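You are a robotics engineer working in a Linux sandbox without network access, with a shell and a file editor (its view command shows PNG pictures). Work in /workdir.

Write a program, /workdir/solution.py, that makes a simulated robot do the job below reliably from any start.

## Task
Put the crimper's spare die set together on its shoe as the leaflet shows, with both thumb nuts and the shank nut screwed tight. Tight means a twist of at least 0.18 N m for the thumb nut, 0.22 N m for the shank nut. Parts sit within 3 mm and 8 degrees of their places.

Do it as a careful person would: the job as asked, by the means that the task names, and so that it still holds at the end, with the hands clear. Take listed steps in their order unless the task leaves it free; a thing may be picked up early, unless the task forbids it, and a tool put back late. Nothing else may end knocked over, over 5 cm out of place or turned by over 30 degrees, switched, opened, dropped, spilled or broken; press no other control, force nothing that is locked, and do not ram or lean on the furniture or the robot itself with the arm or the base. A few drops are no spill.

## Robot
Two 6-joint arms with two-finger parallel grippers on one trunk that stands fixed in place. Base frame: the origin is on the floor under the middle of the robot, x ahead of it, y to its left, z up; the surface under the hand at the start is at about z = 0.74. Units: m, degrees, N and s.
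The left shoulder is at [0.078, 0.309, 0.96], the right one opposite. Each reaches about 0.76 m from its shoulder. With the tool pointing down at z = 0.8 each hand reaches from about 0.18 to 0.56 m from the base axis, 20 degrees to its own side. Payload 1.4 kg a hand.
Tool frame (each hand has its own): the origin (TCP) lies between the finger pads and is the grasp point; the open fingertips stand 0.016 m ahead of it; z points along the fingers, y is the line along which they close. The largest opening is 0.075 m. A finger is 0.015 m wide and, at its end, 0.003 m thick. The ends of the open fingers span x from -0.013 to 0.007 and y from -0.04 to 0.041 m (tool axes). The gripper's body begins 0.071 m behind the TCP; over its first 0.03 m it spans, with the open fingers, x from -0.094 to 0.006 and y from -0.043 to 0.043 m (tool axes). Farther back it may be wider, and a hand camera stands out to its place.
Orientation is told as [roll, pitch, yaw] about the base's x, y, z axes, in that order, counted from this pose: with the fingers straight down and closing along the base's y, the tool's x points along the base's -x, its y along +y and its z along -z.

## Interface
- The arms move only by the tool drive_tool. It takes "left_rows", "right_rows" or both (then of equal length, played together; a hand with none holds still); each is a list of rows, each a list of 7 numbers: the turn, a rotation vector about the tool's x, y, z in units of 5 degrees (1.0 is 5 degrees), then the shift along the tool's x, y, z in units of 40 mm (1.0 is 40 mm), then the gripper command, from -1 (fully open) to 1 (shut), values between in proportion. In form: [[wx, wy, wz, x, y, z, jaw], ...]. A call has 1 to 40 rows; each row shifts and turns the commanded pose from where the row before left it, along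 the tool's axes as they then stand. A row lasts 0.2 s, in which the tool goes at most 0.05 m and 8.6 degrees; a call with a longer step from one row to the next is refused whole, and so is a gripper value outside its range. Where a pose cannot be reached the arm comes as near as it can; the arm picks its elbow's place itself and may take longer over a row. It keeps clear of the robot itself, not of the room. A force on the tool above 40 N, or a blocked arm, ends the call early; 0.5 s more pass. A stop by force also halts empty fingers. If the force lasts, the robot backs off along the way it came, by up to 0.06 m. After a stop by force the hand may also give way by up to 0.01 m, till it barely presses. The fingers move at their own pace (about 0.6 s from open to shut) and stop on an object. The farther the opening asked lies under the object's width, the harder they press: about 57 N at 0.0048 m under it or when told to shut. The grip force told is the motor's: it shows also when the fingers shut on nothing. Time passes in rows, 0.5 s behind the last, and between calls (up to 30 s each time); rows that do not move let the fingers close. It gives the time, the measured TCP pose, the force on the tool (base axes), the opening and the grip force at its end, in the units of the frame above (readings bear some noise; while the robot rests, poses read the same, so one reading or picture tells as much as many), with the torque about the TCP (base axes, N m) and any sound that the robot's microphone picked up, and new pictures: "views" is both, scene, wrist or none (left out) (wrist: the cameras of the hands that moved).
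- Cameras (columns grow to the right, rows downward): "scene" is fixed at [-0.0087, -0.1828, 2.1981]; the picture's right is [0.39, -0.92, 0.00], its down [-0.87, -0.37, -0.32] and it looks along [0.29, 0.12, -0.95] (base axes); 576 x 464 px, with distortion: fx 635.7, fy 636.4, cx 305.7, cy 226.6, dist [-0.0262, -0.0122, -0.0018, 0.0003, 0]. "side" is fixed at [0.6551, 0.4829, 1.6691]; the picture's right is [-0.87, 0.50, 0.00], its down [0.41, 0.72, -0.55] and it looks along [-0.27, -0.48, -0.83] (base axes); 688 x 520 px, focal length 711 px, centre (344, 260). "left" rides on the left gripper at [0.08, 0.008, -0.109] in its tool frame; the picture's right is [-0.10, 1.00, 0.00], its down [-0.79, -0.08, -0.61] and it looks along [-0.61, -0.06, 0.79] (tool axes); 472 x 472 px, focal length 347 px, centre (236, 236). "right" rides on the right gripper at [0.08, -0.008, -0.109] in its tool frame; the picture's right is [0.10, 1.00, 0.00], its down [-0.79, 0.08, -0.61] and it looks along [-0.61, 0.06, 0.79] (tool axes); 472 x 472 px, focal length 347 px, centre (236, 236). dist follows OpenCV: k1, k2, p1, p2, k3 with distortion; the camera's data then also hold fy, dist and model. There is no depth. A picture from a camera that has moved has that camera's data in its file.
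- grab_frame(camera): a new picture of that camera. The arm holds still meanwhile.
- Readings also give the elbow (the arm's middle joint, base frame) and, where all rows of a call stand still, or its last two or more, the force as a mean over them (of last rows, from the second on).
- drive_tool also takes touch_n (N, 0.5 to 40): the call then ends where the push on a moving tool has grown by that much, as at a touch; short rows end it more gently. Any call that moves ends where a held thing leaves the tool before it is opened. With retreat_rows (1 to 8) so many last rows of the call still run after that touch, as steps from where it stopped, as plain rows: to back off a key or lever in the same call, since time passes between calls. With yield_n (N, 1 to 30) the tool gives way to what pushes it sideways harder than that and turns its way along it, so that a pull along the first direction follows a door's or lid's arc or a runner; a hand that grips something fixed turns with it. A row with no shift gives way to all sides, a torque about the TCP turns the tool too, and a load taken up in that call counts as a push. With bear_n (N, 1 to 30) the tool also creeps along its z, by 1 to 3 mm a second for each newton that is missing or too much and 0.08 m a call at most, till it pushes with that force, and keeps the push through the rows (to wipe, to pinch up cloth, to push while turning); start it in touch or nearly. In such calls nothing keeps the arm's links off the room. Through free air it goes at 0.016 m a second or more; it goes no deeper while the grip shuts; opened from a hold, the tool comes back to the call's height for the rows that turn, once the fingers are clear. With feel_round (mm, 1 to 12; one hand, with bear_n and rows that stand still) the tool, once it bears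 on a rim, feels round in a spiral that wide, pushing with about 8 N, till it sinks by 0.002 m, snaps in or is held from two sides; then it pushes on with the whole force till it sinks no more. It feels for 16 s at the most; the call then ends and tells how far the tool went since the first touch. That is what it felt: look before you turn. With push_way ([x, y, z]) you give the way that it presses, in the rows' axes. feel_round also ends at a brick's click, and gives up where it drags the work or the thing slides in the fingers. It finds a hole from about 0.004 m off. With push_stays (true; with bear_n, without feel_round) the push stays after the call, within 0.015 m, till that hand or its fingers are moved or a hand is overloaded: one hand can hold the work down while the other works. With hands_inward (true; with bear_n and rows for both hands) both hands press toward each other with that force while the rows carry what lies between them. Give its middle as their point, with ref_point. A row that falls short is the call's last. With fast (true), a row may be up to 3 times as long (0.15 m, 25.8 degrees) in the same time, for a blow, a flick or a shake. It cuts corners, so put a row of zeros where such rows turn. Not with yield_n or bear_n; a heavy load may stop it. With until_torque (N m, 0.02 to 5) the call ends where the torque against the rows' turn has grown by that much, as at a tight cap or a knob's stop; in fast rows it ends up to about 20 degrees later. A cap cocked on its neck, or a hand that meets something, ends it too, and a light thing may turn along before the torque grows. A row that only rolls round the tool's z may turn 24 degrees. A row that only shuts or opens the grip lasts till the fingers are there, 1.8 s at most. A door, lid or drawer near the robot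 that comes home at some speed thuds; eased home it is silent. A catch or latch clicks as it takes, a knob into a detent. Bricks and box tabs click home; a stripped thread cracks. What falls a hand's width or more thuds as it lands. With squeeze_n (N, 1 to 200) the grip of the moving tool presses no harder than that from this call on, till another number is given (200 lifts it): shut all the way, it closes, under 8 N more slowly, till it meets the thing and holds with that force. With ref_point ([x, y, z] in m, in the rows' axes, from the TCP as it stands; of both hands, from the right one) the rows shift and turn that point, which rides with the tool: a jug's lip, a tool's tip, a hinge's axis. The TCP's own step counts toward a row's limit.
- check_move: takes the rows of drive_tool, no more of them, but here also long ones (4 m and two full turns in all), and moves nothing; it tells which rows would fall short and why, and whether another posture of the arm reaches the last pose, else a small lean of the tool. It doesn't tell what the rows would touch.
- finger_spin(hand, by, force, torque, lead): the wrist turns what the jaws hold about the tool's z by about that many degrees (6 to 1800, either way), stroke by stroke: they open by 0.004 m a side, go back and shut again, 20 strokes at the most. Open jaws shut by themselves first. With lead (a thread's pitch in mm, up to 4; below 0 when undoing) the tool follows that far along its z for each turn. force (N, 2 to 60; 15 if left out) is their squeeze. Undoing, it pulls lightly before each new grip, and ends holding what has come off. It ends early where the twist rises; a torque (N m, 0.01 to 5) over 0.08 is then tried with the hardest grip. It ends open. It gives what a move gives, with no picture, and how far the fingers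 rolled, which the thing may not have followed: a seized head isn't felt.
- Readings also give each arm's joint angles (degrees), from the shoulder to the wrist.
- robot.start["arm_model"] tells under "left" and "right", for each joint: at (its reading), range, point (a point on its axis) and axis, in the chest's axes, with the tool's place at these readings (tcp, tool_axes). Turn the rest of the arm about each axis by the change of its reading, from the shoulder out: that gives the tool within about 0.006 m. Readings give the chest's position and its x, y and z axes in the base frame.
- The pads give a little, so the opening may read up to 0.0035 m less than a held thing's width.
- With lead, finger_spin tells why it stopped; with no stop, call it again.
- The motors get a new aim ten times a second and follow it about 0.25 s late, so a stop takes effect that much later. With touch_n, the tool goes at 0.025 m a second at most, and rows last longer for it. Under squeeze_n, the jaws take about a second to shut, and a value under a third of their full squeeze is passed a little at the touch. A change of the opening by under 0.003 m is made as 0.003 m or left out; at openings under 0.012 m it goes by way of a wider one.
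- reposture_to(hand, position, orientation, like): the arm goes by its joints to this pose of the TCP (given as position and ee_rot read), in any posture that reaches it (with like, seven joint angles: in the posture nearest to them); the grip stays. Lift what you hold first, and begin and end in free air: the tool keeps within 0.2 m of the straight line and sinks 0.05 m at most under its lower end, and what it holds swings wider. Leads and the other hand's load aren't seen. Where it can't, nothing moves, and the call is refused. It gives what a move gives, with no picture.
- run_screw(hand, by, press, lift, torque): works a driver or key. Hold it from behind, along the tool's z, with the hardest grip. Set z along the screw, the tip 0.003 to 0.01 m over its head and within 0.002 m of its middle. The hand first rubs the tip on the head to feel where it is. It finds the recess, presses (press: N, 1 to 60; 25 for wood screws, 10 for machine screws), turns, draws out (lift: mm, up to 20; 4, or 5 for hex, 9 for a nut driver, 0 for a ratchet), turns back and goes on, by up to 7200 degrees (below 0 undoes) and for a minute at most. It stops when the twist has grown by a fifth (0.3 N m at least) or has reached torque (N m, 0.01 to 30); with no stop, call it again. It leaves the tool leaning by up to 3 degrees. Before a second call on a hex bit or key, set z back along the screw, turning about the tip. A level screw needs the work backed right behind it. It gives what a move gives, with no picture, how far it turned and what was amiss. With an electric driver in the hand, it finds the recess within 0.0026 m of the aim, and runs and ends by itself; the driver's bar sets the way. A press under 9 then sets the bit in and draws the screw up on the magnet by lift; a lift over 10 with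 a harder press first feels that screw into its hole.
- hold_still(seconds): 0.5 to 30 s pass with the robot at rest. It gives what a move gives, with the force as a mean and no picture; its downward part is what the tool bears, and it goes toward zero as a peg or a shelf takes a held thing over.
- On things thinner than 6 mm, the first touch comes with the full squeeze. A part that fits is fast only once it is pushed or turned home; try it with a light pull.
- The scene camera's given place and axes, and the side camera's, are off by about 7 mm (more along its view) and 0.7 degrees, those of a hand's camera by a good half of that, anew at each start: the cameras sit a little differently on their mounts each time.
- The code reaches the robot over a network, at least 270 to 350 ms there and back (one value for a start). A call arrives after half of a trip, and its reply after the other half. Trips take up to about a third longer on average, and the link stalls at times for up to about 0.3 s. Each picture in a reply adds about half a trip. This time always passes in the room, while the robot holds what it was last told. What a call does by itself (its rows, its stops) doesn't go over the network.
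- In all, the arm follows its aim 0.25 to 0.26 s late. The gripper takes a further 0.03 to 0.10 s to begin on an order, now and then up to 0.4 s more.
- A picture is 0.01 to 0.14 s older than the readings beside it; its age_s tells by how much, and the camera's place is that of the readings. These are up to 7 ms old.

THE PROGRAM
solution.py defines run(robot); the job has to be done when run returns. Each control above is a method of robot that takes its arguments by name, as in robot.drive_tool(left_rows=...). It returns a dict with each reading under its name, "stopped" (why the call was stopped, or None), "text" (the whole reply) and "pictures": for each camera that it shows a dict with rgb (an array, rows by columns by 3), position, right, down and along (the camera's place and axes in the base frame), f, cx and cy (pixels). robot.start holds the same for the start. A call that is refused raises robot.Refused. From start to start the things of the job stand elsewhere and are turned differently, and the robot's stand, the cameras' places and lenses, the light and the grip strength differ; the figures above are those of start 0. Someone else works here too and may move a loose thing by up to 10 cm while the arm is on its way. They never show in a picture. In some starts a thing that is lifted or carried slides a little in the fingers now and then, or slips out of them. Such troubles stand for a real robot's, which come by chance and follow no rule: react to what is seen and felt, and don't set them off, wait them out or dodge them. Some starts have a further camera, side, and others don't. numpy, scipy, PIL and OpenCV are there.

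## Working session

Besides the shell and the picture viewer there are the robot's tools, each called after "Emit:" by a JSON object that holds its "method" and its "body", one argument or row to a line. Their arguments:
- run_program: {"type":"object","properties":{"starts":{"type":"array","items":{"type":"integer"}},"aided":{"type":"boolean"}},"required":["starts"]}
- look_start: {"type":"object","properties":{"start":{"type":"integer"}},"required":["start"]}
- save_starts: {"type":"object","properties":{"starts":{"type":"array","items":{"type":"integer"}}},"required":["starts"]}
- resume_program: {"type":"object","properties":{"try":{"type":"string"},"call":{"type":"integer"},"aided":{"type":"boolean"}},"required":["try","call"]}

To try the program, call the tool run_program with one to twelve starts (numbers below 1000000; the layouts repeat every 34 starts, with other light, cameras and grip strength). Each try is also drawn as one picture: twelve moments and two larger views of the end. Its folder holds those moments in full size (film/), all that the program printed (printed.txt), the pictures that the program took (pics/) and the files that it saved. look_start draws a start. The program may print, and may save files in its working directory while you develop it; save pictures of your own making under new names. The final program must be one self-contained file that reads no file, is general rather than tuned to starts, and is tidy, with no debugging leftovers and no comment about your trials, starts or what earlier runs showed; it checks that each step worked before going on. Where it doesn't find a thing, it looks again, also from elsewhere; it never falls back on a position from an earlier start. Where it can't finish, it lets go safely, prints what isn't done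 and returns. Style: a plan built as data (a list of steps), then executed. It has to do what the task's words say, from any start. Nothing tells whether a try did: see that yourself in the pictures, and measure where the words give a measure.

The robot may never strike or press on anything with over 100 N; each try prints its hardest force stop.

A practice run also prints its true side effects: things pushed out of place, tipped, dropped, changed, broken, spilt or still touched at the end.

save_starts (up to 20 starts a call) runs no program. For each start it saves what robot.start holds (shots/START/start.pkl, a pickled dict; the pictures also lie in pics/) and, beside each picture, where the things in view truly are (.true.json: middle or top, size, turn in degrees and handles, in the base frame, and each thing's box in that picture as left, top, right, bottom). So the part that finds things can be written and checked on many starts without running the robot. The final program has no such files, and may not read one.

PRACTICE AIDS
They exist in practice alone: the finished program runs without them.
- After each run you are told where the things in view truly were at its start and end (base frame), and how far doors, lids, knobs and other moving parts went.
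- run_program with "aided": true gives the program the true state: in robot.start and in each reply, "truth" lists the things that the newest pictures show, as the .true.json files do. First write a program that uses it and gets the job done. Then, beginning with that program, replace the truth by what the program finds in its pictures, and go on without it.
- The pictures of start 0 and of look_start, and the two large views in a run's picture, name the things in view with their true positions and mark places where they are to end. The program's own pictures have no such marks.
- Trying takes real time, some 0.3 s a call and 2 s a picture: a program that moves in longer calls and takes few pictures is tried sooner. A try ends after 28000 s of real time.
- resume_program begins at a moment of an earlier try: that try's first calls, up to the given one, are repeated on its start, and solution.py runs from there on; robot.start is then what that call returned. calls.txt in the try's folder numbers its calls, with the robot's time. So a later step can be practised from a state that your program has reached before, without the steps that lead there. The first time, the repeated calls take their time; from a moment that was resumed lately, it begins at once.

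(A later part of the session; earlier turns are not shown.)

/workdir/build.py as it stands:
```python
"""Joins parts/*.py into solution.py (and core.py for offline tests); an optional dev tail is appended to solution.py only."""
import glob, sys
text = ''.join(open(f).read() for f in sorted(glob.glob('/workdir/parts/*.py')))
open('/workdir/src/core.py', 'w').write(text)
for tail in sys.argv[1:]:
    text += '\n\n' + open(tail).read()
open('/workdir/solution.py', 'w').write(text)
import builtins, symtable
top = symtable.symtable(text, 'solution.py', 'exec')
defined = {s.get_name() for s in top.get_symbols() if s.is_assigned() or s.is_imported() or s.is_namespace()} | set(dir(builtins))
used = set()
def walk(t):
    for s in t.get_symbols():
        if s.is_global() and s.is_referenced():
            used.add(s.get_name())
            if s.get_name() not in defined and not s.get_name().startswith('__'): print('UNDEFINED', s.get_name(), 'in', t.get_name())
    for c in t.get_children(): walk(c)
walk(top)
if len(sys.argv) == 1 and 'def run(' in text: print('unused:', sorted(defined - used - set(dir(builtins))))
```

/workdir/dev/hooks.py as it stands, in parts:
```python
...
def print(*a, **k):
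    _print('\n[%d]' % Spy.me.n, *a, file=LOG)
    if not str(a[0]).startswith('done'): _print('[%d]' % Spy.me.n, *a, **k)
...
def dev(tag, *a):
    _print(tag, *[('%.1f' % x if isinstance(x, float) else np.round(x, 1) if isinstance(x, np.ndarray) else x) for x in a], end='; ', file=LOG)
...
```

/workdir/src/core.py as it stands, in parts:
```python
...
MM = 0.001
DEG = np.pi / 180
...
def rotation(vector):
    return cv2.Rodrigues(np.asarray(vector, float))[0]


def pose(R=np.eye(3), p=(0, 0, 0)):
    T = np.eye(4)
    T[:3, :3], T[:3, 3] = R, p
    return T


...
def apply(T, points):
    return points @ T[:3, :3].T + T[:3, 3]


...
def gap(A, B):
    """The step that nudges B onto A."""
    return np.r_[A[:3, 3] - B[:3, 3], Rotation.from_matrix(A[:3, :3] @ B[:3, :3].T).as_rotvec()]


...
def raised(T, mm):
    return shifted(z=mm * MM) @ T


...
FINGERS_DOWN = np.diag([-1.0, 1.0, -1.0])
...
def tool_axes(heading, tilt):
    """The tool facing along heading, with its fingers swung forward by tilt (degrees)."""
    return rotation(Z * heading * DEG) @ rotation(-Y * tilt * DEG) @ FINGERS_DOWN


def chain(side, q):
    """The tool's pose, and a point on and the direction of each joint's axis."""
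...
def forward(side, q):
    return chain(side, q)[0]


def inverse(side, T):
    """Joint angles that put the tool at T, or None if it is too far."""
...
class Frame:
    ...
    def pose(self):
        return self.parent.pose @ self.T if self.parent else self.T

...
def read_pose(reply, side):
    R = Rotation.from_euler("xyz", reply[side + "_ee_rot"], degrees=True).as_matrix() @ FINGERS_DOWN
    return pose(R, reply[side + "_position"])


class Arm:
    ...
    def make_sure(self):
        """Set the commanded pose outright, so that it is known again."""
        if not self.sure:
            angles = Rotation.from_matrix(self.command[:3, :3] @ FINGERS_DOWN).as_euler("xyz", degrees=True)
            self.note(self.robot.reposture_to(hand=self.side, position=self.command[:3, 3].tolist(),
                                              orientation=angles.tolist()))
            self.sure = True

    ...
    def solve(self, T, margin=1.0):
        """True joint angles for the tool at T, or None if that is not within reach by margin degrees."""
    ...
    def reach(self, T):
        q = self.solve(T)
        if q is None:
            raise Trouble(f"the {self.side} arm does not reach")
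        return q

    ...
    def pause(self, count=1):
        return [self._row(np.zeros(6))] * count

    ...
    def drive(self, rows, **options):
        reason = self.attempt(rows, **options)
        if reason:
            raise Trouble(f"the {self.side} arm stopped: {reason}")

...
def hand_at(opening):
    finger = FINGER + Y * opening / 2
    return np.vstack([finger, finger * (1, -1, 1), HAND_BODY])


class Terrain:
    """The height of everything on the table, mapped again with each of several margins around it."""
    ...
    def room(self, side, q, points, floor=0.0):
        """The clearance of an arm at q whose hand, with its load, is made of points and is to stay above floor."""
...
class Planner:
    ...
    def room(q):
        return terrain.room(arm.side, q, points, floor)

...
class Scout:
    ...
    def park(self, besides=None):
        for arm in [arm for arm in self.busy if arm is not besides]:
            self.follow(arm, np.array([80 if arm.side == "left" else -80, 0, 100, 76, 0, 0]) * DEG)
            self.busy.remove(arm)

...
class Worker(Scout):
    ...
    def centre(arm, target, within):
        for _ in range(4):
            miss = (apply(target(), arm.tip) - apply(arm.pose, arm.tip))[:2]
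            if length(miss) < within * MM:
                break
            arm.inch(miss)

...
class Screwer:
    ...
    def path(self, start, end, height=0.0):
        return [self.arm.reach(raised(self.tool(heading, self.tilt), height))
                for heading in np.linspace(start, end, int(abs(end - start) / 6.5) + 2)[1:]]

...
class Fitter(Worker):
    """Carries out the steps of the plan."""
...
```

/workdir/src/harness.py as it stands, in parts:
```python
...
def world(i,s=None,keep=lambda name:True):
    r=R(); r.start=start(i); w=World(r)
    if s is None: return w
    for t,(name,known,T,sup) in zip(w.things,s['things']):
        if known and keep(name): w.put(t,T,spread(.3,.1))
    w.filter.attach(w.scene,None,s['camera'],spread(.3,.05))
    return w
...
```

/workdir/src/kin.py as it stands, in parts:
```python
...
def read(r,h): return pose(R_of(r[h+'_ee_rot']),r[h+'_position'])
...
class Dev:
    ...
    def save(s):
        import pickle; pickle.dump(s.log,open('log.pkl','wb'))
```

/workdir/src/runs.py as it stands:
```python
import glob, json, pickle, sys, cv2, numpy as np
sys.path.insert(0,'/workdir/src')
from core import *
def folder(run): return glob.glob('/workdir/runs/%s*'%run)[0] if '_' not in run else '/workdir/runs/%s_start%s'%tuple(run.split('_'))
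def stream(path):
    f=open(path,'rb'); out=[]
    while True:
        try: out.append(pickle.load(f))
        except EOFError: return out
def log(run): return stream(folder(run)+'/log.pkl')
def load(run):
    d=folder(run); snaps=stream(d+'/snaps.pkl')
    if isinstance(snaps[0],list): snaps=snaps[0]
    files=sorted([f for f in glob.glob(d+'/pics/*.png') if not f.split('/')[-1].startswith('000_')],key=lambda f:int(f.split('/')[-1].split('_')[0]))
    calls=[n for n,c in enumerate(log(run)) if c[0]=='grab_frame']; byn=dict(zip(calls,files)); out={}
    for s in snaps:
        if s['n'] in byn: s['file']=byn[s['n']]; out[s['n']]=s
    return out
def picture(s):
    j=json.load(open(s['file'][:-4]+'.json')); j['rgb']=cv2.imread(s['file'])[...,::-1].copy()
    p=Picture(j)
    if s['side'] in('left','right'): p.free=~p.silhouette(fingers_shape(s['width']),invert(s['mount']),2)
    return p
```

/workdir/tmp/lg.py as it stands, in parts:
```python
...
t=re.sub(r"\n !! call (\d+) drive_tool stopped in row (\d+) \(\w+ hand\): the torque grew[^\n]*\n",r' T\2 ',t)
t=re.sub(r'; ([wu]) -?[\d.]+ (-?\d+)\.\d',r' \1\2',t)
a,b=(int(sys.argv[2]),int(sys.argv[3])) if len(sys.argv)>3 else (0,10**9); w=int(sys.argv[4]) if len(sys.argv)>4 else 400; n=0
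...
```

View /workdir/tmp/m.png

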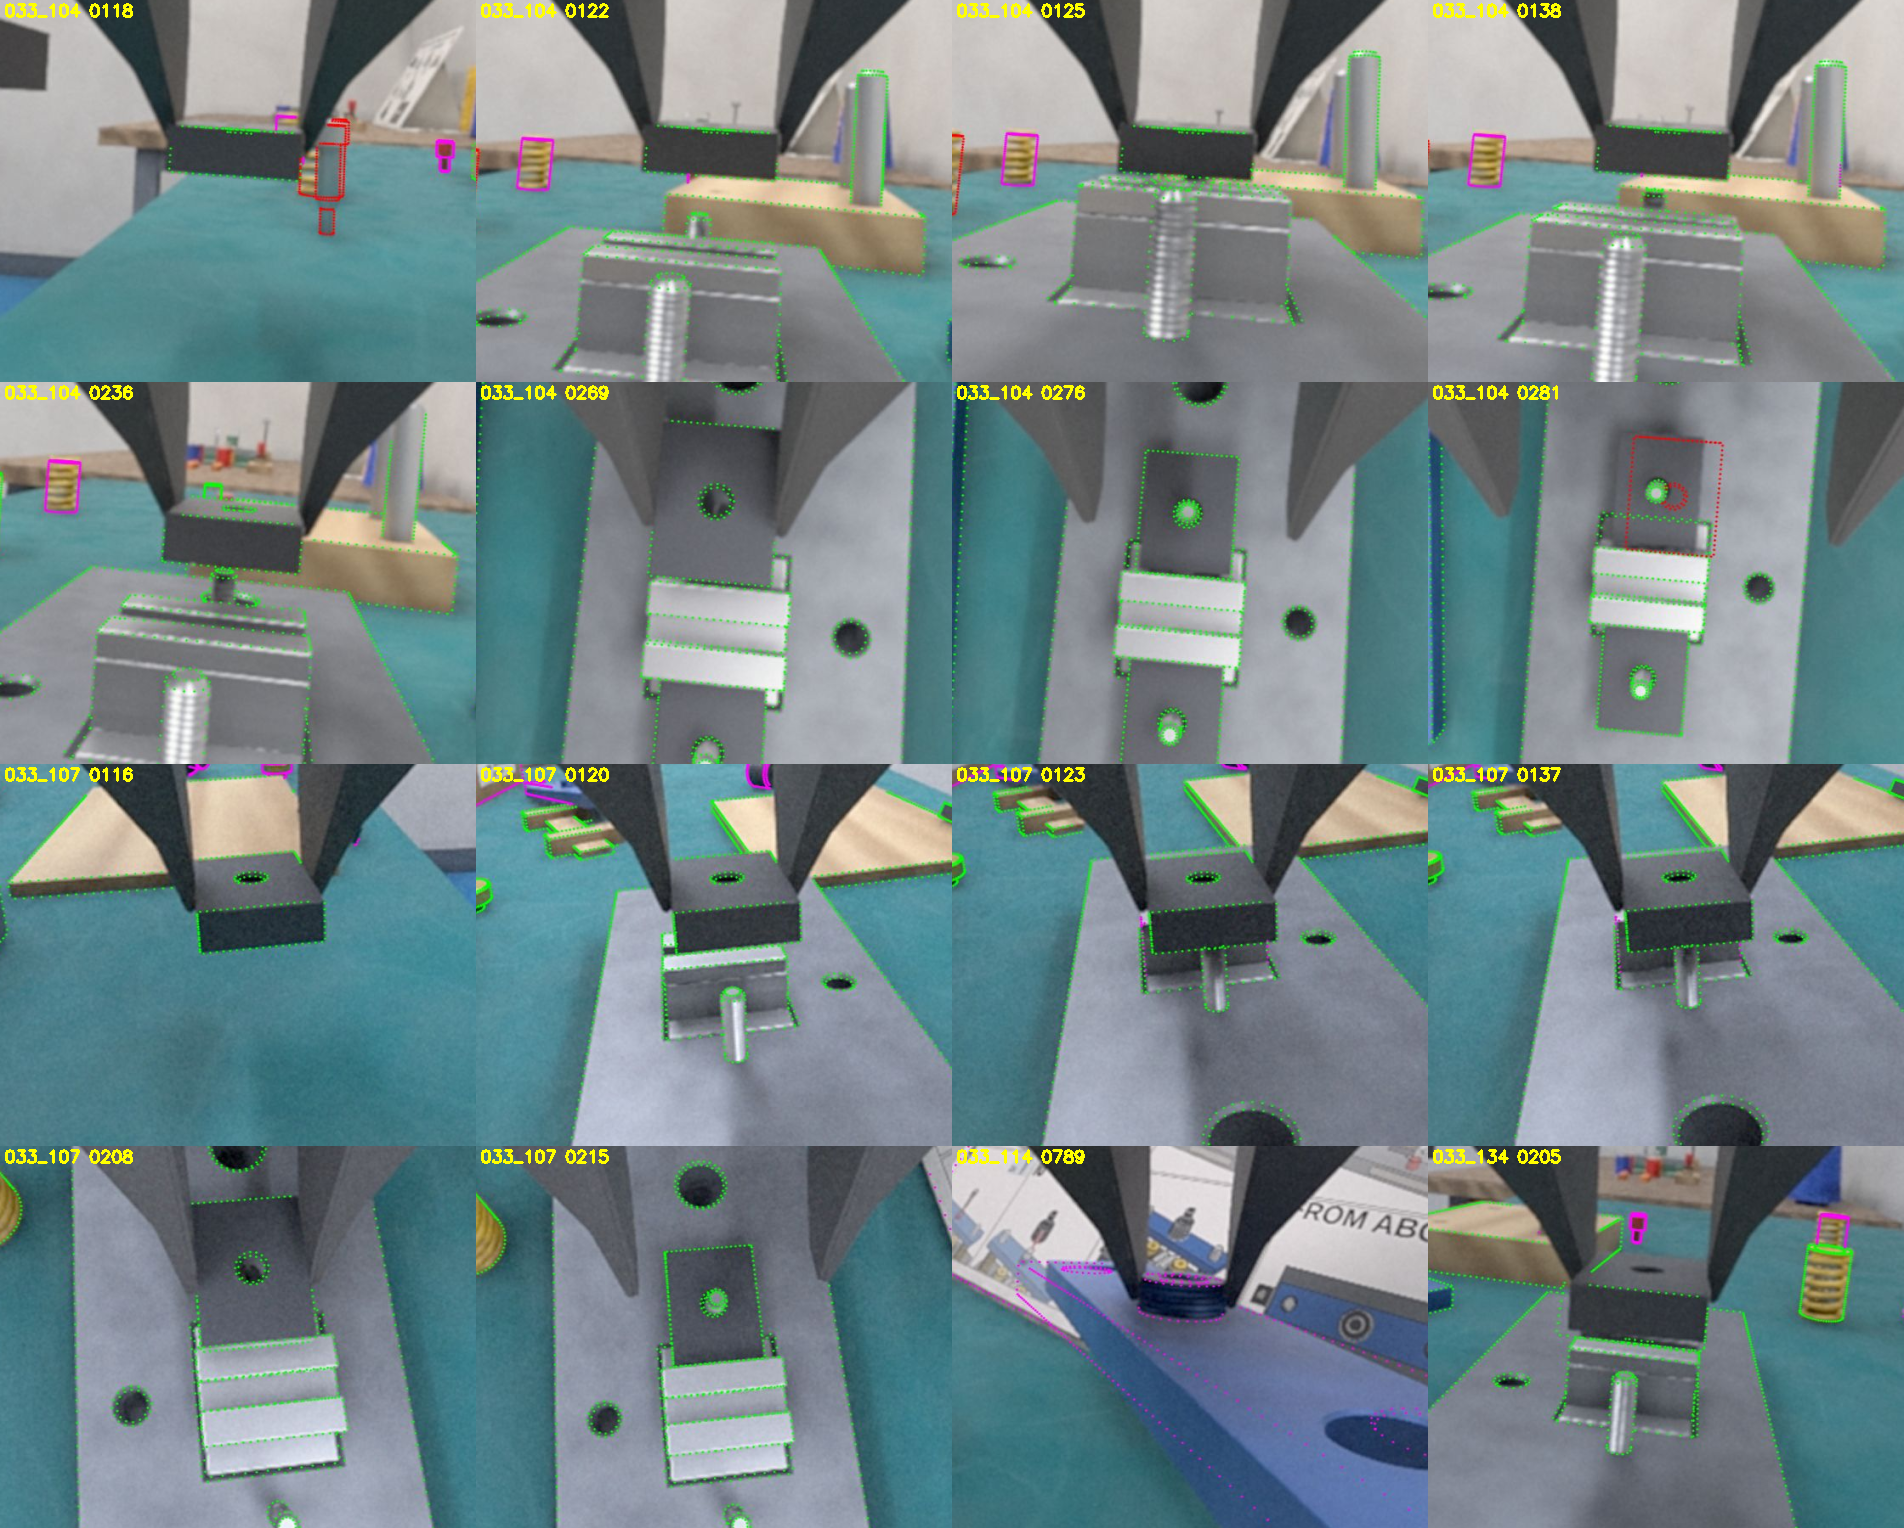

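```bash
cd /workdir && cat > tmp/t1.py <<'EOF'
import sys; sys.path.insert(0,'/workdir/src')
from runs import *
np.set_printoptions(linewidth=220, suppress=True, precision=1)
run,a,b,side=sys.argv[1],int(sys.argv[2]),int(sys.argv[3]),sys.argv[4]
L=log(run); cmd=read_pose(L[0][2],side)
for n,(name,kw,r) in enumerate(L):
    if name=='reposture_to' and kw['hand']==side: cmd=pose(Rotation.from_euler('xyz',kw['orientation'],degrees=True).as_matrix()@FINGERS_DOWN,kw['position'])
    for row in kw.get(side+'_rows',[]) if name=='drive_tool' else []: cmd=cmd@pose(rotation(np.array(row[:3])*5*DEG),np.array(row[3:6])*.04)
    if name!='start' and side+'_position' in r and (r.get('stopped') or any('out of reach' in k for k in r)): cmd=read_pose(r,side)
    if a<=n<=b:
        if name=='grab_frame': print(n,'pic'); continue
        T=read_pose(r,side); q=inverse(side,T); qc=inverse(side,cmd)
        print(n,len(kw.get(side+'_rows',[])),'pos',T[:3,3]/MM,'cmd-read',(cmd[:3,3]-T[:3,3])/MM,'q',q/DEG,'qc-q',(qc-q)/DEG,'F',r[side+'_contact_force'])
EOF
python tmp/t1.py 033_107 117 142 left; python - <<'EOF'
import re,glob,numpy as np
rows=[]
for f in glob.glob('/workdir/runs/03[23]_start*/dev.txt'):
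    t=open(f).read()
    for m in re.finditer(r'PICK ([a-z ]+?) (left|right) \w+ tilt (-?\d+)[^\n]*\n+\[(\d+)\] place direct cost ([\d.]+)[^\n]*?over \[([^\]]*)\]',t):
        e=dict(zip(['die block','clamp','thumb nut','stop pin','pillar','spring','punch plate','punch','shank nut'],[6,19,9,13,20,73,28,37,18]))[m.group(1)]
        v=np.array(m.group(6).split(),float); rows.append((float(m.group(5)),v[2]-e-3.5,np.hypot(*v[:2])))
R=np.array(rows)
for lo,hi in((0,1),(1,2),(2,3),(3,5),(5,20)):
    s=R[(R[:,0]>=lo)&(R[:,0]<hi)]; print(lo,hi,len(s),'dz',np.percentile(s[:,1],[0,10,50,90,100]).round(1),'dxy',np.percentile(s[:,2],[50,90,100]).round(1))
EOF
```

```text
117 10 pos [586.4 103.6 836.2] cmd-read [ 3.9 -1.4  1.5] q [-14.3  66.1  37.7  61.8 -34.8  71.8] qc-q [ 0.2  1.9 -3.8  1.8 -0.7  0.4] F [-3.3, 0.1, -1.1]
118 pic
119 3 pos [590.9  97.7 829.6] cmd-read [ 0.1  0.4 -5.5] q [-14.7  68.1  35.3  61.4 -34.8  71.3] qc-q [ 0.1  0.6 -0.  -0.3 -0.1  0.5] F [-0.4, -0.4, -0.4]
120 pic
121 2 pos [586.1 100.3 810.7] cmd-read [ 4.7 -0.7  3.7] q [-14.7  68.7  38.2  59.6 -34.6  72. ] qc-q [ 0.   0.6 -2.   0.5  0.   0.2] F [-3.9, -0.3, -1.1]
122 2 pos [593.1 100.2 815.8] cmd-read [ 1.   1.3 -3.2] q [-14.6  69.4  35.9  59.9 -34.2  72.2] qc-q [ 0.2  0.2  0.4 -0.6 -0.1  0.3] F [-1.1, -0.1, 0.0]
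123 pic
124 2 pos [587.8 102.2 812.9] cmd-read [ 2.1  1.3 -1.5] q [-14.5  69.   36.9  60.4 -34.3  72.1] qc-q [ 0.1  0.5 -0.7  0.1  0.2  0.4] F [-2.0, 0.3, -1.0]
125 2 pos [593.6 101.5 814.3] cmd-read [ 2.5  0.8 -1.7] q [-14.6  69.4  36.1  59.7 -33.8  72.1] qc-q [ 0.2  0.2  0.1 -0.7 -0.1  0.3] F [-2.6, 0.4, -1.2]
126 2 pos [590.3 102.3 811.9] cmd-read [ 0.1 -0.3  0.2] q [-14.6  69.5  36.2  60.4 -33.9  72.4] qc-q [ 0.1  0.   0.1 -0.1 -0.6  0.1] F [2.3, -0.1, -0.2]
127 2 pos [590.6 101.9 809.1] cmd-read [ 2.8 -1.1  3.8] q [-14.6  69.5  36.9  59.5 -34.   72.3] qc-q [ 0.2  0.  -0.6 -0.1 -0.7  0.2] F [-0.5, -0.5, -1.8]
128 3 pos [590.9 100.8 807.7] cmd-read [ -0.1   2.1 -11.4] q [-14.2  69.6  37.5  58.7 -35.5  72.2] qc-q [-0.1  0.9  0.5 -0.9  1.   0.2] F [2.2, -0.2, 4.0]
129 14 pos [594.4  99.4 808. ] cmd-read [-2.3 -3.5 -7.9] q [-14.5  69.2  38.1  57.2 -34.8  71.8] qc-q [-0.5  1.3 -1.   0.3  0.3 -0.2] F [-3.2, 1.0, 0.3]
130 19 pos [593.7  97.1 808.1] cmd-read [-0.8  0.9 -9.8] q [-14.8  69.6  37.3  57.9 -34.8  71.9] qc-q [-0.2  0.9  0.  -0.5  1.1 -0.3] F [-0.9, 1.6, 2.3]
131 1 pos [594.5  97.8 809.3] cmd-read [-0.8 -0.7 -1.2] q [-14.7  69.7  36.8  58.2 -34.8  72. ] qc-q [-0.1 -0.1  0.4 -0.3 -0.  -0. ] F [0.1, 0.0, 0.7]
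132 3 pos [596.1  96.9 834.3] cmd-read [ 1.  -1.4  5.9] q [-14.7  68.4  34.   61.4 -34.8  72. ] qc-q [-0.  -0.2 -0.9  0.6 -0.2 -0.1] F [-1.6, 0.6, -1.0]
133 3 pos [587.5  97.4 823.7] cmd-read [ 5.6 -0.  12.2] q [-14.9  68.7  35.3  61.9 -34.7  71.4] qc-q [ 0.2 -0.9 -0.7 -0.1 -0.2  0.3] F [-2.2, -0.6, -0.4]
134 pic
135 2 pos [590.7  99.1 820.2] cmd-read [ 2.1  1.7 -3.9] q [-14.7  68.8  36.   60.5 -34.7  71.6] qc-q [ 0.2  1.  -1.   0.2 -0.1  0.4] F [0.2, 0.0, -1.0]
136 2 pos [592.9 102.7 815.9] cmd-read [ 1.1  1.1 -6.4] q [-14.3  69.4  35.7  60.3 -34.4  72. ] qc-q [ 0.2  0.7  0.1 -0.7 -0.1  0.5] F [-1.0, -0.3, -1.9]
137 pic
138 2 pos [588.4 102.8 811.6] cmd-read [ 1.  -0.4 -2. ] q [-14.3  69.8  35.9  61.  -34.9  72.3] qc-q [ 0.1  0.3 -0.1 -0.4 -0.5  0.1] F [-3.5, 0.7, -1.1]
139 2 pos [593.1 101.8 812.2] cmd-read [ 0.5 -0.6 -1.6] q [-14.3  70.1  35.2  60.3 -34.9  72.2] qc-q [ 0.1 -0.   0.6 -0.7 -0.6  0.3] F [0.0, -0.2, 0.4]
140 2 pos [590.1 102.2 808.2] cmd-read [-1.1 -0.2  1.6] q [-14.3  69.9  36.6  59.8 -35.   72.3] qc-q [ 0.1  0.2 -0.7  0.9 -0.5  0.2] F [-1.1, -0.2, -0.8]
141 2 pos [595.4 101.1 811.7] cmd-read [ 0.8 -0.9 -0.4] q [-14.3  69.6  36.5  58.7 -34.9  72.2] qc-q [ 0.1  0.4 -0.6  0.1 -0.6  0.3] F [-2.5, -0.1, -1.7]
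142 3 pos [595.6 100.5 807.6] cmd-read [ -2.3   0.7 -10. ] q [-14.2  69.5  37.8  57.3 -35.3  72.2] qc-q [ 0.   1.3 -0.5  0.3 -0.1  0.2] F [-3.0, 0.4, -0.1]
0 1 56 dz [-5.4 -3.6 -1.3  0.9  2.3] dxy [0.7 1.  1.3]
1 2 59 dz [-5.3 -3.7 -1.7  0.6  4.4] dxy [0.6 1.  2.1]
2 3 32 dz [-3.9 -2.7 -1.4  1.3  3. ] dxy [0.5 0.9 0.9]
3 5 33 dz [-4.8 -3.5 -0.8  0.9  5.7] dxy [0.7 1.  3.6]
5 20 13 dz [-7.5 -4.  -0.8  1.5  1.7] dxy [0.7 1.6 1.9]
```

```bash
cd /workdir && cat > dev/glide.py <<'EOF'
def _run(robot):
    f = Fitter(robot); left, right = f.world.arms; rng = np.random.default_rng(1); out = []
    f.world.terrain = lambda *a, **k: Terrain([]); f.margin = 20
    f.park(besides=left); arm = left; arm.make_sure()
    def glide(T, pace, pauses, learn):
        def move(path, pace, l=0.0):
            arm.drive(arm.rows(path, pace) + arm.pause(pauses))
            arm.trim = np.clip(arm.trim + l * (arm.goal - arm.joints.reading), -2.5 * DEG, 2.5 * DEG)
            return gap(arm.pose, forward(arm.side, path[-1]))[:3] / MM
        stage = lambda above: arm.reach(raised(T, above)) - f.SWING * above
        arm.trim = np.zeros(6); arm.move([arm.reach(raised(T, 60)) + rng.normal(size=6) * 2 * DEG]); arm.move([arm.reach(raised(T, 24))])
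        a = move([stage(20), stage(13)], pace * 1.25, learn[0]); b = move([stage(6)], pace, learn[1]); c = move([stage(0)], pace)
        n = robot.n; f.centre(arm, lambda: T, 1.0); d = gap(arm.pose, T)[:3] / MM
        return np.r_[a, b, c, d, robot.n - n]
    for k in range(12):
        q = np.array([rng.uniform(-25, 0), 0, (34, 37, 42, 75)[k % 4], 0, rng.uniform(-35, 35), rng.uniform(-80, 80)]) * DEG
        q[1] = (64 if k % 4 < 3 else 35) * DEG + rng.normal() * DEG; q[3] = rng.uniform(150, 170) * DEG - q[1] - q[2]
        T = forward('left', q)
        if T[2, 3] < 0.84: T = forward('left', q - np.array([0, (0.84 - T[2, 3]) / 0.55, 0, 0, 0, 0]))
        for v, variant in enumerate(((0.4, 1, (0.6, 0.5)), (0.4, 5, (0.6, 0.5)), (0.06, 1, (0.6, 0.5)), (0.06, 1, (0.0, 0.8)), (0.06, 3, (0.8, 0.8)))):
            try: out.append(np.r_[k % 4, v, glide(T, *variant)])
            except Trouble as e: dev('skip', k, str(e))
    np.save('glide.npy', out)
    # the robot's body
    home = pose(tool_axes(0, 10), (0.4, 0.05, 0.9)); arm.move([arm.reach(home)]); probes = []
    while len(probes) < 500:
        T = pose(tool_axes(rng.uniform(-180, 120), rng.uniform(-45, 55)), (rng.uniform(0.19, 0.36), rng.uniform(-0.3, 0.15), rng.uniform(0.76, 0.92)))
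        q = arm.solve(T, 3)
        if q is None or q[0] > -45 * DEG: continue
        step = gap(T, arm.command); back = arm.command[:3, :3].T
        r = robot.check_move(left_rows=[[*(back @ step[3:] / DEG / 5).tolist(), *(back @ step[:3] / 0.04).tolist(), -1]])
        probes.append((q, r['text']))
    pickle.dump(probes, open('probes.pkl', 'wb'))
EOF
python build.py dev/hooks.py dev/glide.py
```

```text
(no output)
```

Emit:
{"method": "run_program", "body": {
  "starts": [1]
}}

```text
start 1: the program ran to its end; ended at 335 s after 594 calls; force stops 0; side effects: none; picture: runs/034_start1/film.png
truly, at the start (base frame, m): die block middle [0.408, -0.36, 0.751], turned 138.0 degrees; die clamp middle [0.252, -0.157, 0.745], turned 3.0 degrees; guide pillar middle [0.49, 0.362, 0.794], turned -82.0 degrees; die spring middle [0.503, 0.094, 0.762], turned -118.0 degrees; die clamp middle [0.436, -0.186, 0.753], turned 109.0 degrees; guide pillar middle [0.503, 0.273, 0.794], turned -82.0 degrees; die spring middle [0.247, 0.114, 0.762], turned 81.0 degrees; strip stop pin middle [0.491, 0.006, 0.753], turned -15.0 degrees; punch plate middle [0.317, -0.01, 0.754], turned 140.0 degrees; curling punch middle [0.365, 0.441, 0.763], turned -167.0 degrees; thumb nut middle [0.318, 0.133, 0.747], turned -153.0 degrees; thumb nut middle [0.366, -0.201, 0.755], turned -43.0 degrees; shank nut middle [0.289, -0.16, 0.757], turned -178.0 degrees; pin holder middle [0.457, 0.312, 0.754], turned -82.0 degrees; die parts board middle [0.381, -0.178, 0.744], turned -89.0 degrees; leaflet middle [0.672, 0.098, 0.873], turned -88.0 degrees
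truly, at the end (base frame, m): die block middle [0.408, -0.36, 0.751], turned 138.0 degrees; die clamp middle [0.252, -0.157, 0.745], turned 3.0 degrees; guide pillar middle [0.49, 0.362, 0.794], turned -82.0 degrees; die spring middle [0.503, 0.094, 0.762], turned -118.0 degrees; die clamp middle [0.436, -0.186, 0.753], turned 109.0 degrees; guide pillar middle [0.503, 0.273, 0.794], turned -82.0 degrees; die spring middle [0.247, 0.114, 0.762], turned 81.0 degrees; strip stop pin middle [0.491, 0.006, 0.753], turned -15.0 degrees; punch plate middle [0.317, -0.01, 0.754], turned 140.0 degrees; curling punch middle [0.365, 0.441, 0.763], turned -167.0 degrees; thumb nut middle [0.318, 0.133, 0.747], turned -153.0 degrees; thumb nut middle [0.366, -0.201, 0.755], turned -43.0 degrees; shank nut middle [0.289, -0.16, 0.757], turned -178.0 degrees; die parts board middle [0.381, -0.178, 0.744], turned -89.0 degrees; leaflet middle [0.672, 0.098, 0.873], turned -88.0 degrees; pin holder middle [0.457, 0.312, 0.754], turned -82.0 degrees
cpu 1
```

```bash
cd /workdir && cat > tmp/g1.py <<'EOF'
import sys; sys.path.insert(0,'/workdir/src')
from runs import *
import re,collections
np.set_printoptions(linewidth=220, suppress=True, precision=1)
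d=folder(sys.argv[1]); G=np.load(d+'/glide.npy'); print(G.shape, open(d+'/dev.txt').read()[:300])
for k in range(4):
    for v in sorted(set(G[:,1])):
        s=G[(G[:,0]==k)&(G[:,1]==v)]
        if len(s): print(k,int(v),' | '.join('%s %s %s %s n%d'%(*['%.1f/%+.1f'%(np.hypot(*r[i:i+2]),r[i+2]) for i in (2,5,8,11)],r[14]) for r in s))
try: P=pickle.load(open(d+'/probes.pkl','rb'))
except Exception: sys.exit()
print(collections.Counter(re.sub(r'-?[\d.]+','#',t)[:260] for q,t in P).most_common(6))
EOF
python tmp/g1.py 034_1
```

```text
(15, 15) skip 0 the left arm does not reach; skip 0 the left arm does not reach; skip 0 the left arm does not reach; skip 0 the left arm does not reach; skip 0 the left arm does not reach; skip 1 the left arm does not reach; skip 1 the left arm does not reach; skip 1 the left arm does not reach; skip 1 the l
3 0 2.4/-1.2 1.3/+2.5 1.7/-0.7 0.1/-2.9 n1 | 2.4/+3.6 0.5/-1.1 1.6/-2.3 0.9/-2.3 n1 | 1.3/-1.2 0.9/-1.2 1.8/-2.4 0.2/-4.1 n2
3 1 2.4/+0.6 1.2/-2.6 1.5/+2.1 0.6/-1.6 n3 | 1.4/-1.8 1.4/-2.9 0.4/-2.8 0.4/-2.8 n0 | 1.1/-1.2 1.5/-0.8 1.7/-3.4 0.9/-3.4 n1
3 2 1.4/-1.3 0.9/+0.5 0.5/-2.2 0.5/-2.2 n0 | 0.7/-4.4 0.6/-2.1 1.3/+2.3 0.7/-2.9 n4 | 0.2/+1.3 1.1/-0.4 0.3/+0.3 0.3/+0.3 n0
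3 3 0.8/+5.6 0.6/-0.5 0.9/+0.9 0.9/+0.9 n0 | 0.5/+1.4 1.0/+1.1 1.1/-0.3 0.9/-3.5 n3 | 0.6/-0.7 0.3/-0.4 0.9/-0.2 0.9/-0.2 n0
3 4 0.6/+2.6 0.7/-3.2 0.5/+0.5 0.5/+0.5 n0 | 1.4/-6.4 0.9/+1.0 0.6/+1.1 0.6/+1.1 n0 | 0.9/-2.6 1.0/-4.5 0.9/-1.6 0.9/-1.6 n0
[('every row is in reach', 412), ("left hand would fall short: row # (row #: the arm would meet the robot's body; short by # m and # degrees; no clear posture reaches the last pose from here; it does with the tool turned by [#, #, #] degrees about the base axes)", 56), ("left hand would fall short: row # (row #: the arm would meet the robot's body; short by # m and # degrees; no clear posture reaches the last pose from here)", 31), ('left hand would fall short: row # (row #: the arm would meet the other arm; short by # m and # degrees; no clear posture reaches the last pose from here; it does with the tool turned by [#, #, #] degrees about the base axes)', 1)]
```

```bash
cd /workdir && cat > tmp/g2.py <<'EOF'
import sys; sys.path.insert(0,'/workdir/src')
from runs import *
np.set_printoptions(linewidth=220, suppress=True, precision=3)
P=pickle.load(open(folder('034_1')+'/probes.pkl','rb'))
bad=np.array(['body' in t for q,t in P]); Q=np.array([q for q,t in P])
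F={}
for q in Q:
    T,J,_=chain('left',q); H=apply(T,hand_at(.075))
    for k,v in dict(swing=q[0]/DEG,elbow_x=J[2][0],fore_x=J[3][0],wrist_x=J[4][0],hand_x=H[:,0].min()).items(): F.setdefault(k,[]).append(v)
import matplotlib; matplotlib.use('Agg'); import matplotlib.pyplot as plt
fig,ax=plt.subplots(1,3,figsize=(15,5))
for a,(i,j) in zip(ax,(('swing','hand_x'),('swing','wrist_x'),('swing','elbow_x'))):
    a.scatter(F[i],F[j],c=np.where(bad,'r','g'),s=12); a.set_xlabel(i); a.set_ylabel(j); a.grid()
plt.tight_layout(); plt.savefig('tmp/m.png',dpi=80)
EOF
python tmp/g2.py
```

```text
Traceback (most recent call last):
  File "/workdir/tmp/g2.py", line 10, in <module>
    import matplotlib; matplotlib.use('Agg'); import matplotlib.pyplot as plt
    ^^^^^^^^^^^^^^^^^
ModuleNotFoundError: No module named 'matplotlib'
```

View /workdir/tmp/m.png

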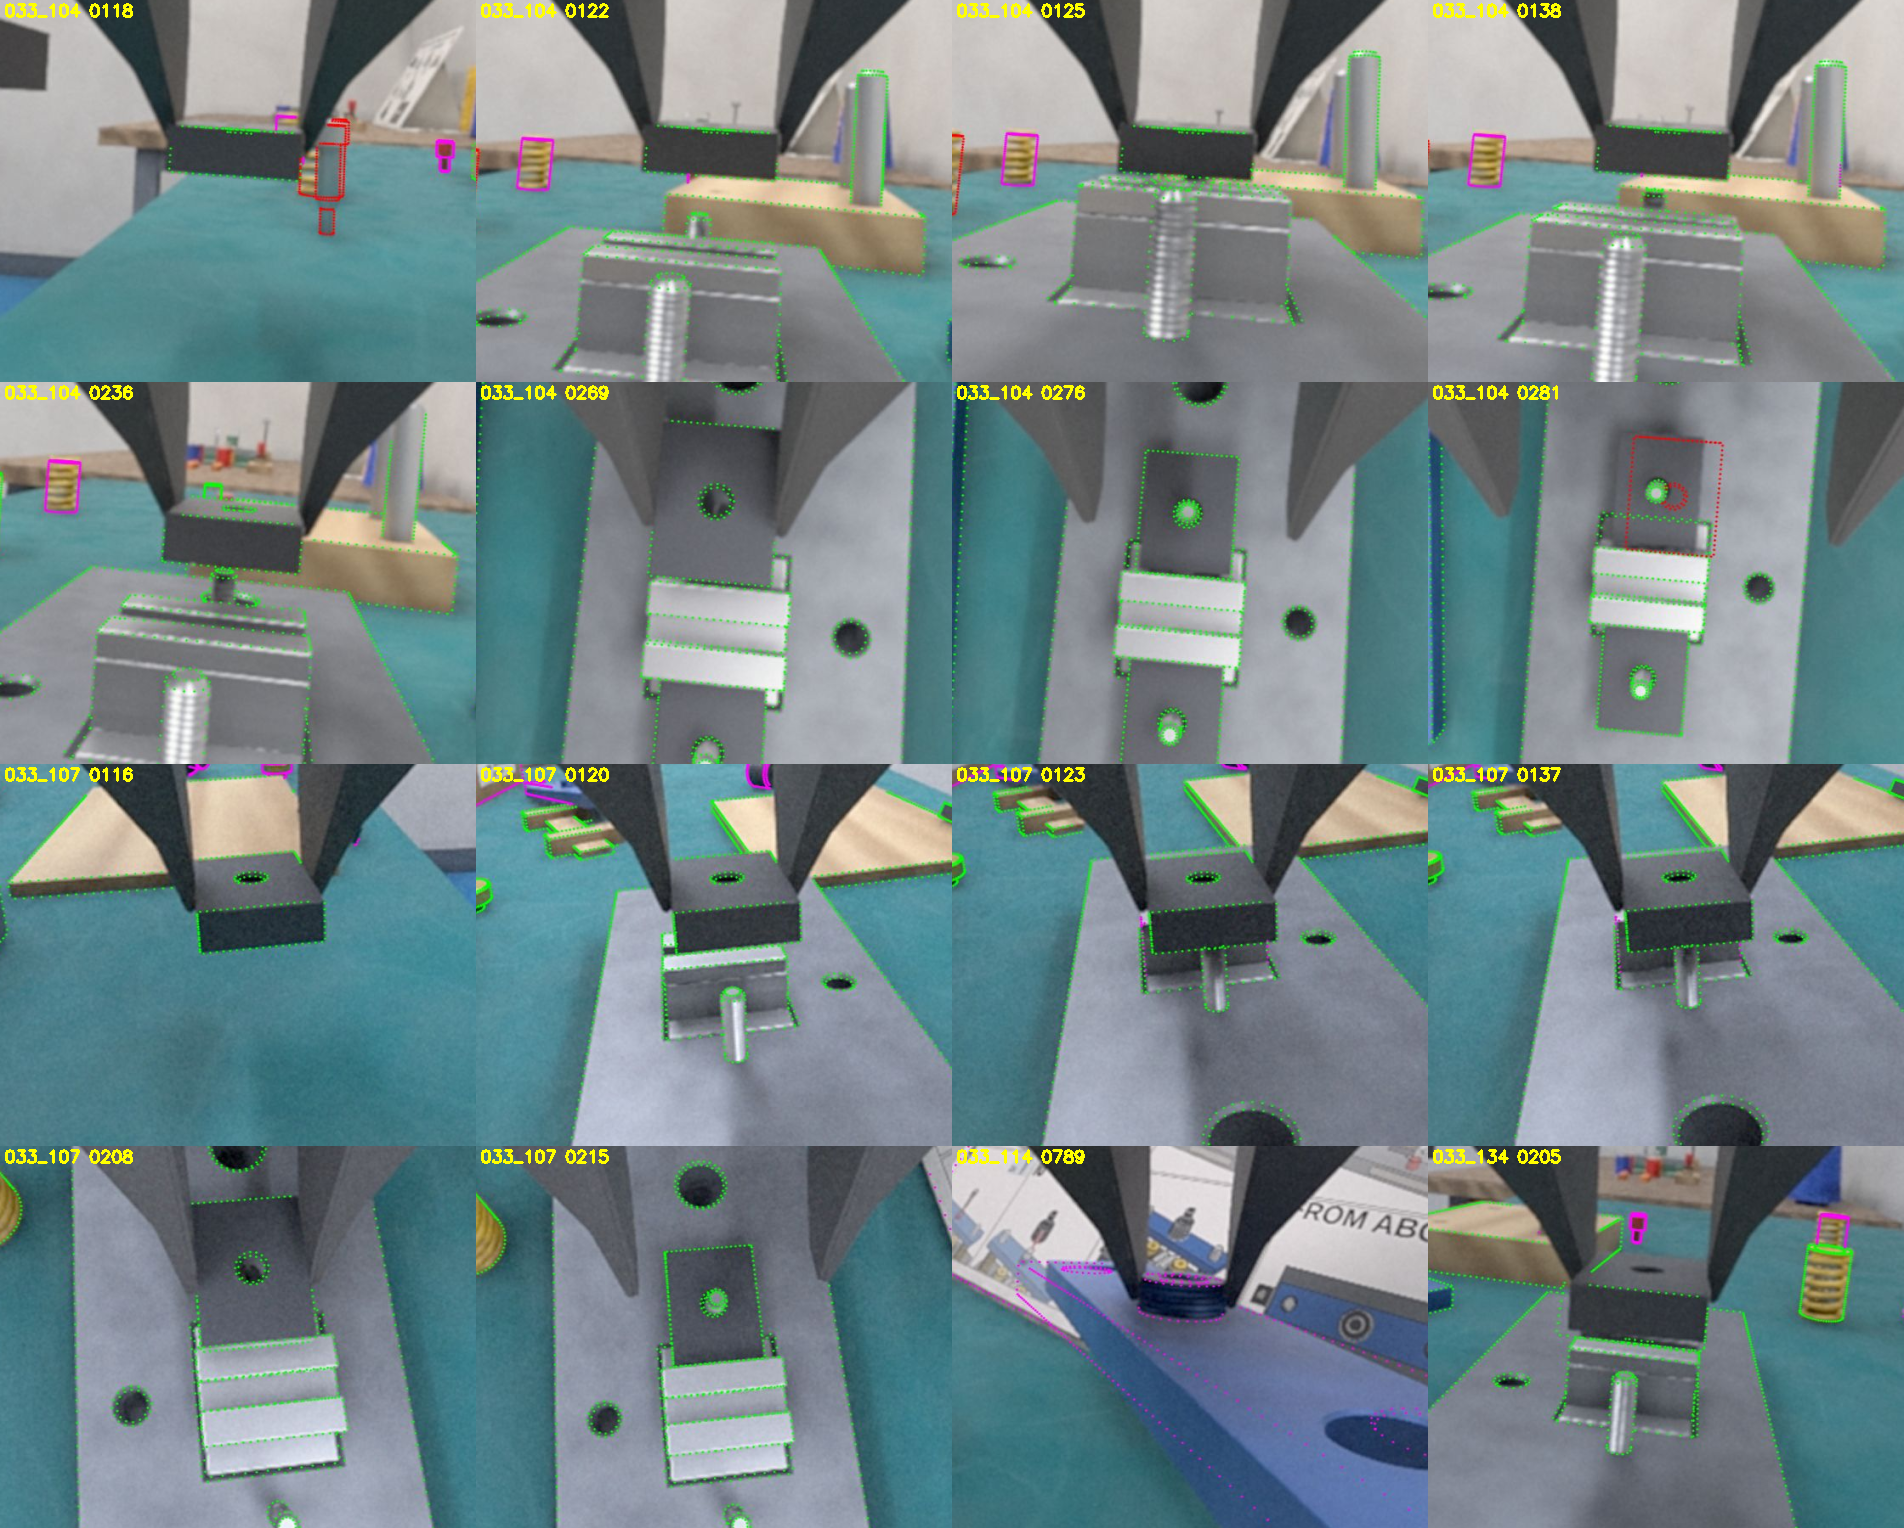

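```bash
cd /workdir && sed -i '/^import matplotlib/,$d' tmp/g2.py && cat >> tmp/g2.py <<'EOF'
F={k:np.array(v) for k,v in F.items()}
for lo in range(-84,-44,3):
    s=(F['swing']>=lo)&(F['swing']<lo+3); print(lo,s.sum(),bad[s].sum(),'bad hand_x',np.sort(F['hand_x'][s&bad]).round(2)[-8:],'good hand_x min',np.sort(F['hand_x'][s&~bad])[:3])
EOF
python tmp/g2.py
```

```text
-84 4 3 bad hand_x [0.04 0.06 0.07] good hand_x min [0.063]
-81 11 7 bad hand_x [0.06 0.06 0.08 0.09 0.09 0.1  0.1 ] good hand_x min [0.049 0.092 0.107]
-78 14 5 bad hand_x [0.08 0.08 0.11 0.11 0.11] good hand_x min [0.065 0.079 0.08 ]
-75 31 18 bad hand_x [0.12 0.13 0.13 0.13 0.13 0.15 0.15 0.15] good hand_x min [0.054 0.07  0.084]
-72 38 10 bad hand_x [0.11 0.12 0.12 0.12 0.13 0.13 0.14 0.14] good hand_x min [0.085 0.087 0.103]
-69 46 13 bad hand_x [0.13 0.13 0.14 0.14 0.15 0.15 0.16 0.16] good hand_x min [0.048 0.087 0.091]
-66 45 5 bad hand_x [0.09 0.11 0.13 0.13 0.15] good hand_x min [0.112 0.116 0.118]
-63 58 3 bad hand_x [0.13 0.14 0.14] good hand_x min [0.06  0.073 0.085]
-60 41 7 bad hand_x [0.1  0.11 0.13 0.15 0.15 0.15 0.17] good hand_x min [0.068 0.085 0.101]
-57 64 5 bad hand_x [0.08 0.1  0.11 0.13 0.15] good hand_x min [0.104 0.105 0.111]
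-54 46 3 bad hand_x [0.12 0.14 0.15] good hand_x min [0.06  0.096 0.097]
-51 47 2 bad hand_x [0.09 0.14] good hand_x min [0.068 0.073 0.146]
-48 46 0 bad hand_x [] good hand_x min [0.107 0.108 0.109]
-45 0 0 bad hand_x [] good hand_x min []
```

```bash
cd /workdir && sed -i '/^for lo in/,$d' tmp/g2.py && cat >> tmp/g2.py <<'EOF'
ter=Terrain([]); hand=hand_at(.075)
ok=np.array([ter.room('left',q,hand)>0 for q in Q]); print(ok.sum(),(ok&bad).sum(),(~ok&~bad).sum())
def mid(q):
    T,J,_=chain('left',q); A=np.vstack([np.linspace(J[1],J[2],12),np.linspace(J[2],J[3],12),J[4]]); H=apply(T,hand)
    A=A[abs(A[:,1])<.07]; H=H[abs(H[:,1])<.07]
    return (A[A[:,0].argmin()] if len(A) else np.ones(3)), (H[H[:,0].argmin()] if len(H) else np.ones(3))
for i in np.argsort(F['swing']):
    if ok[i] and (bad[i] or F['swing'][i]<-69): print('BAD' if bad[i] else 'ok ',(Q[i]/DEG).round().astype(int),*mid(Q[i]))
EOF
python tmp/g2.py
```

```text
362 4 55
ok  [-78  48  60  75  25  85] [0.108 0.067 1.137] [ 0.211 -0.068  0.965]
ok  [-78  59  49  69  29  96] [0.111 0.058 1.094] [1. 1. 1.]
ok  [-78  53  45  82  -3  81] [0.115 0.053 1.122] [1. 1. 1.]
ok  [-77  33  85  23  29 -30] [0.115 0.054 1.16 ] [1. 1. 1.]
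ok  [-76  46  62  57  33 -65] [0.121 0.052 1.141] [1. 1. 1.]
ok  [-76  45  57  72  27 -77] [0.122 0.053 1.146] [1. 1. 1.]
ok  [-75  62  32  69  17 -43] [0.124 0.054 1.083] [1. 1. 1.]
ok  [-74  62  37  81   0  38] [0.132 0.056 1.082] [ 0.224 -0.069  0.983]
ok  [-73  15 112  14  33 -34] [0.134 0.053 1.14 ] [ 0.099 -0.042  0.915]
ok  [-73  60  71  43  39  99] [0.132 0.063 1.094] [1. 1. 1.]
ok  [-73  73  32  42   5  -8] [0.132 0.061 1.031] [1. 1. 1.]
ok  [-73  30  89  63  20 -95] [0.131 0.07  1.164] [ 0.131 -0.044  0.966]
ok  [-73  37  92  59  37  77] [0.131 0.069 1.141] [ 0.131 -0.069  1.005]
ok  [ -72   57   41   85   11 -106] [0.134 0.07  1.103] [1. 1. 1.]
ok  [-72  41  93  58  40  72] [0.137 0.06  1.126] [ 0.135 -0.07   0.977]
ok  [-72  49  67  81  34  61] [0.141 0.049 1.124] [ 0.183 -0.066  0.893]
ok  [-72  61  48  34  37 -37] [0.138 0.062 1.09 ] [1. 1. 1.]
ok  [-72  24  98  65  16  68] [0.141 0.057 1.16 ] [ 0.12  -0.023  0.972]
ok  [-71  34  81  61  -3  43] [0.142 0.057 1.161] [ 0.137 -0.069  0.946]
ok  [-71  73  29  70  -6  37] [0.141 0.064 1.031] [ 0.255 -0.069  0.903]
ok  [-71  72  38  65  49 -85] [0.141 0.065 1.034] [1. 1. 1.]
ok  [-71  43  76  81  24  48] [0.141 0.068 1.139] [ 0.161 -0.069  0.905]
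ok  [-71  53  55  61  -6  29] [0.144 0.062 1.119] [ 0.218 -0.069  0.955]
ok  [-71  53  66  13  -6   5] [0.144 0.062 1.114] [1. 1. 1.]
ok  [-70  55  85  41  36  89] [0.145 0.06  1.098] [ 0.195 -0.07   0.792]
ok  [-70  40  76  41 -14  31] [0.148 0.057 1.146] [ 0.213 -0.057  0.942]
ok  [-70  41 105  29  26 101] [0.144 0.07  1.112] [ 0.146 -0.062  0.93 ]
ok  [-70  63  68  80  27  37] [0.148 0.061 1.081] [ 0.178 -0.064  0.788]
ok  [-70  63  51  26  12 -14] [0.148 0.06  1.079] [1. 1. 1.]
ok  [-70  64  37  63 -12  38] [0.15  0.058 1.075] [1. 1. 1.]
ok  [-69  60  47  74   4  70] [0.148 0.067 1.091] [ 0.319 -0.064  0.979]
ok  [-69  58  51  79   3  20] [0.154 0.051 1.098] [ 0.208 -0.001  0.981]
ok  [-69  53  49  70   8 -47] [0.151 0.063 1.12 ] [1. 1. 1.]
ok  [-69  70  39  41  34 -45] [0.156 0.049 1.049] [1. 1. 1.]
BAD [-68  48  87  47   7  74] [0.155 0.064 1.115] [ 0.172 -0.065  0.822]
BAD [-68  62  58  31 -39  49] [0.156 0.066 1.084] [1. 1. 1.]
BAD [-66  38  95  56   6  37] [0.166 0.06  1.125] [ 0.162 -0.058  0.862]
BAD [-58  31 118  31   0  62] [0.209 0.057 1.056] [0.165 0.    0.824]
```

```bash
cd /workdir && sed -i '/^ter=Terrain/,$d' tmp/g2.py && cat >> tmp/g2.py <<'EOF'
hand=hand_at(.075)
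ev=np.array([[-64,26,123,-12,2,-8],[-70,59,69,77,28,44],[-73,60,50,75,3,103]])*DEG
for edge in (.15,.16,.165,.17,.175,.18):
    for top in (.89,.9,.915):
        Terrain.DECK_EDGE,Terrain.DECK_TOP=edge,top; ter=Terrain([])
        ok=np.array([ter.room('left',q,hand)>0 for q in Q]); print(edge,top,'missed',(ok&bad).sum(),'needless',(~ok&~bad).sum(),[ter.room('left',q,hand) for q in ev])
for q in ev:
    H=apply(forward('left',q),hand); H=H[H[:,2]<.93]; print(H[H[:,0].argmin()])
EOF
python tmp/g2.py
```

```text
0.15 0.89 missed 4 needless 42 [0, 20, 0]
0.15 0.9 missed 4 needless 55 [0, 20, 0]
0.15 0.915 missed 4 needless 73 [0, 12, 0]
0.16 0.89 missed 2 needless 70 [0, 12, 0]
0.16 0.9 missed 2 needless 87 [0, 12, 0]
0.16 0.915 missed 2 needless 107 [0, 8, 0]
0.165 0.89 missed 0 needless 90 [0, 5, 0]
0.165 0.9 missed 0 needless 106 [0, 5, 0]
0.165 0.915 missed 0 needless 125 [0, 5, 0]
0.17 0.89 missed 0 needless 104 [0, 2, 0]
0.17 0.9 missed 0 needless 124 [0, 2, 0]
0.17 0.915 missed 0 needless 139 [0, 2, 0]
0.175 0.89 missed 0 needless 123 [0, 0, 0]
0.175 0.9 missed 0 needless 142 [0, 0, 0]
0.175 0.915 missed 0 needless 163 [0, 0, 0]
0.18 0.89 missed 0 needless 145 [0, 0, 0]
0.18 0.9 missed 0 needless 162 [0, 0, 0]
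0.18 0.915 missed 0 needless 178 [0, 0, 0]
[0.151 0.019 0.833]
[ 0.172 -0.098  0.839]
[ 0.149 -0.123  0.928]
```

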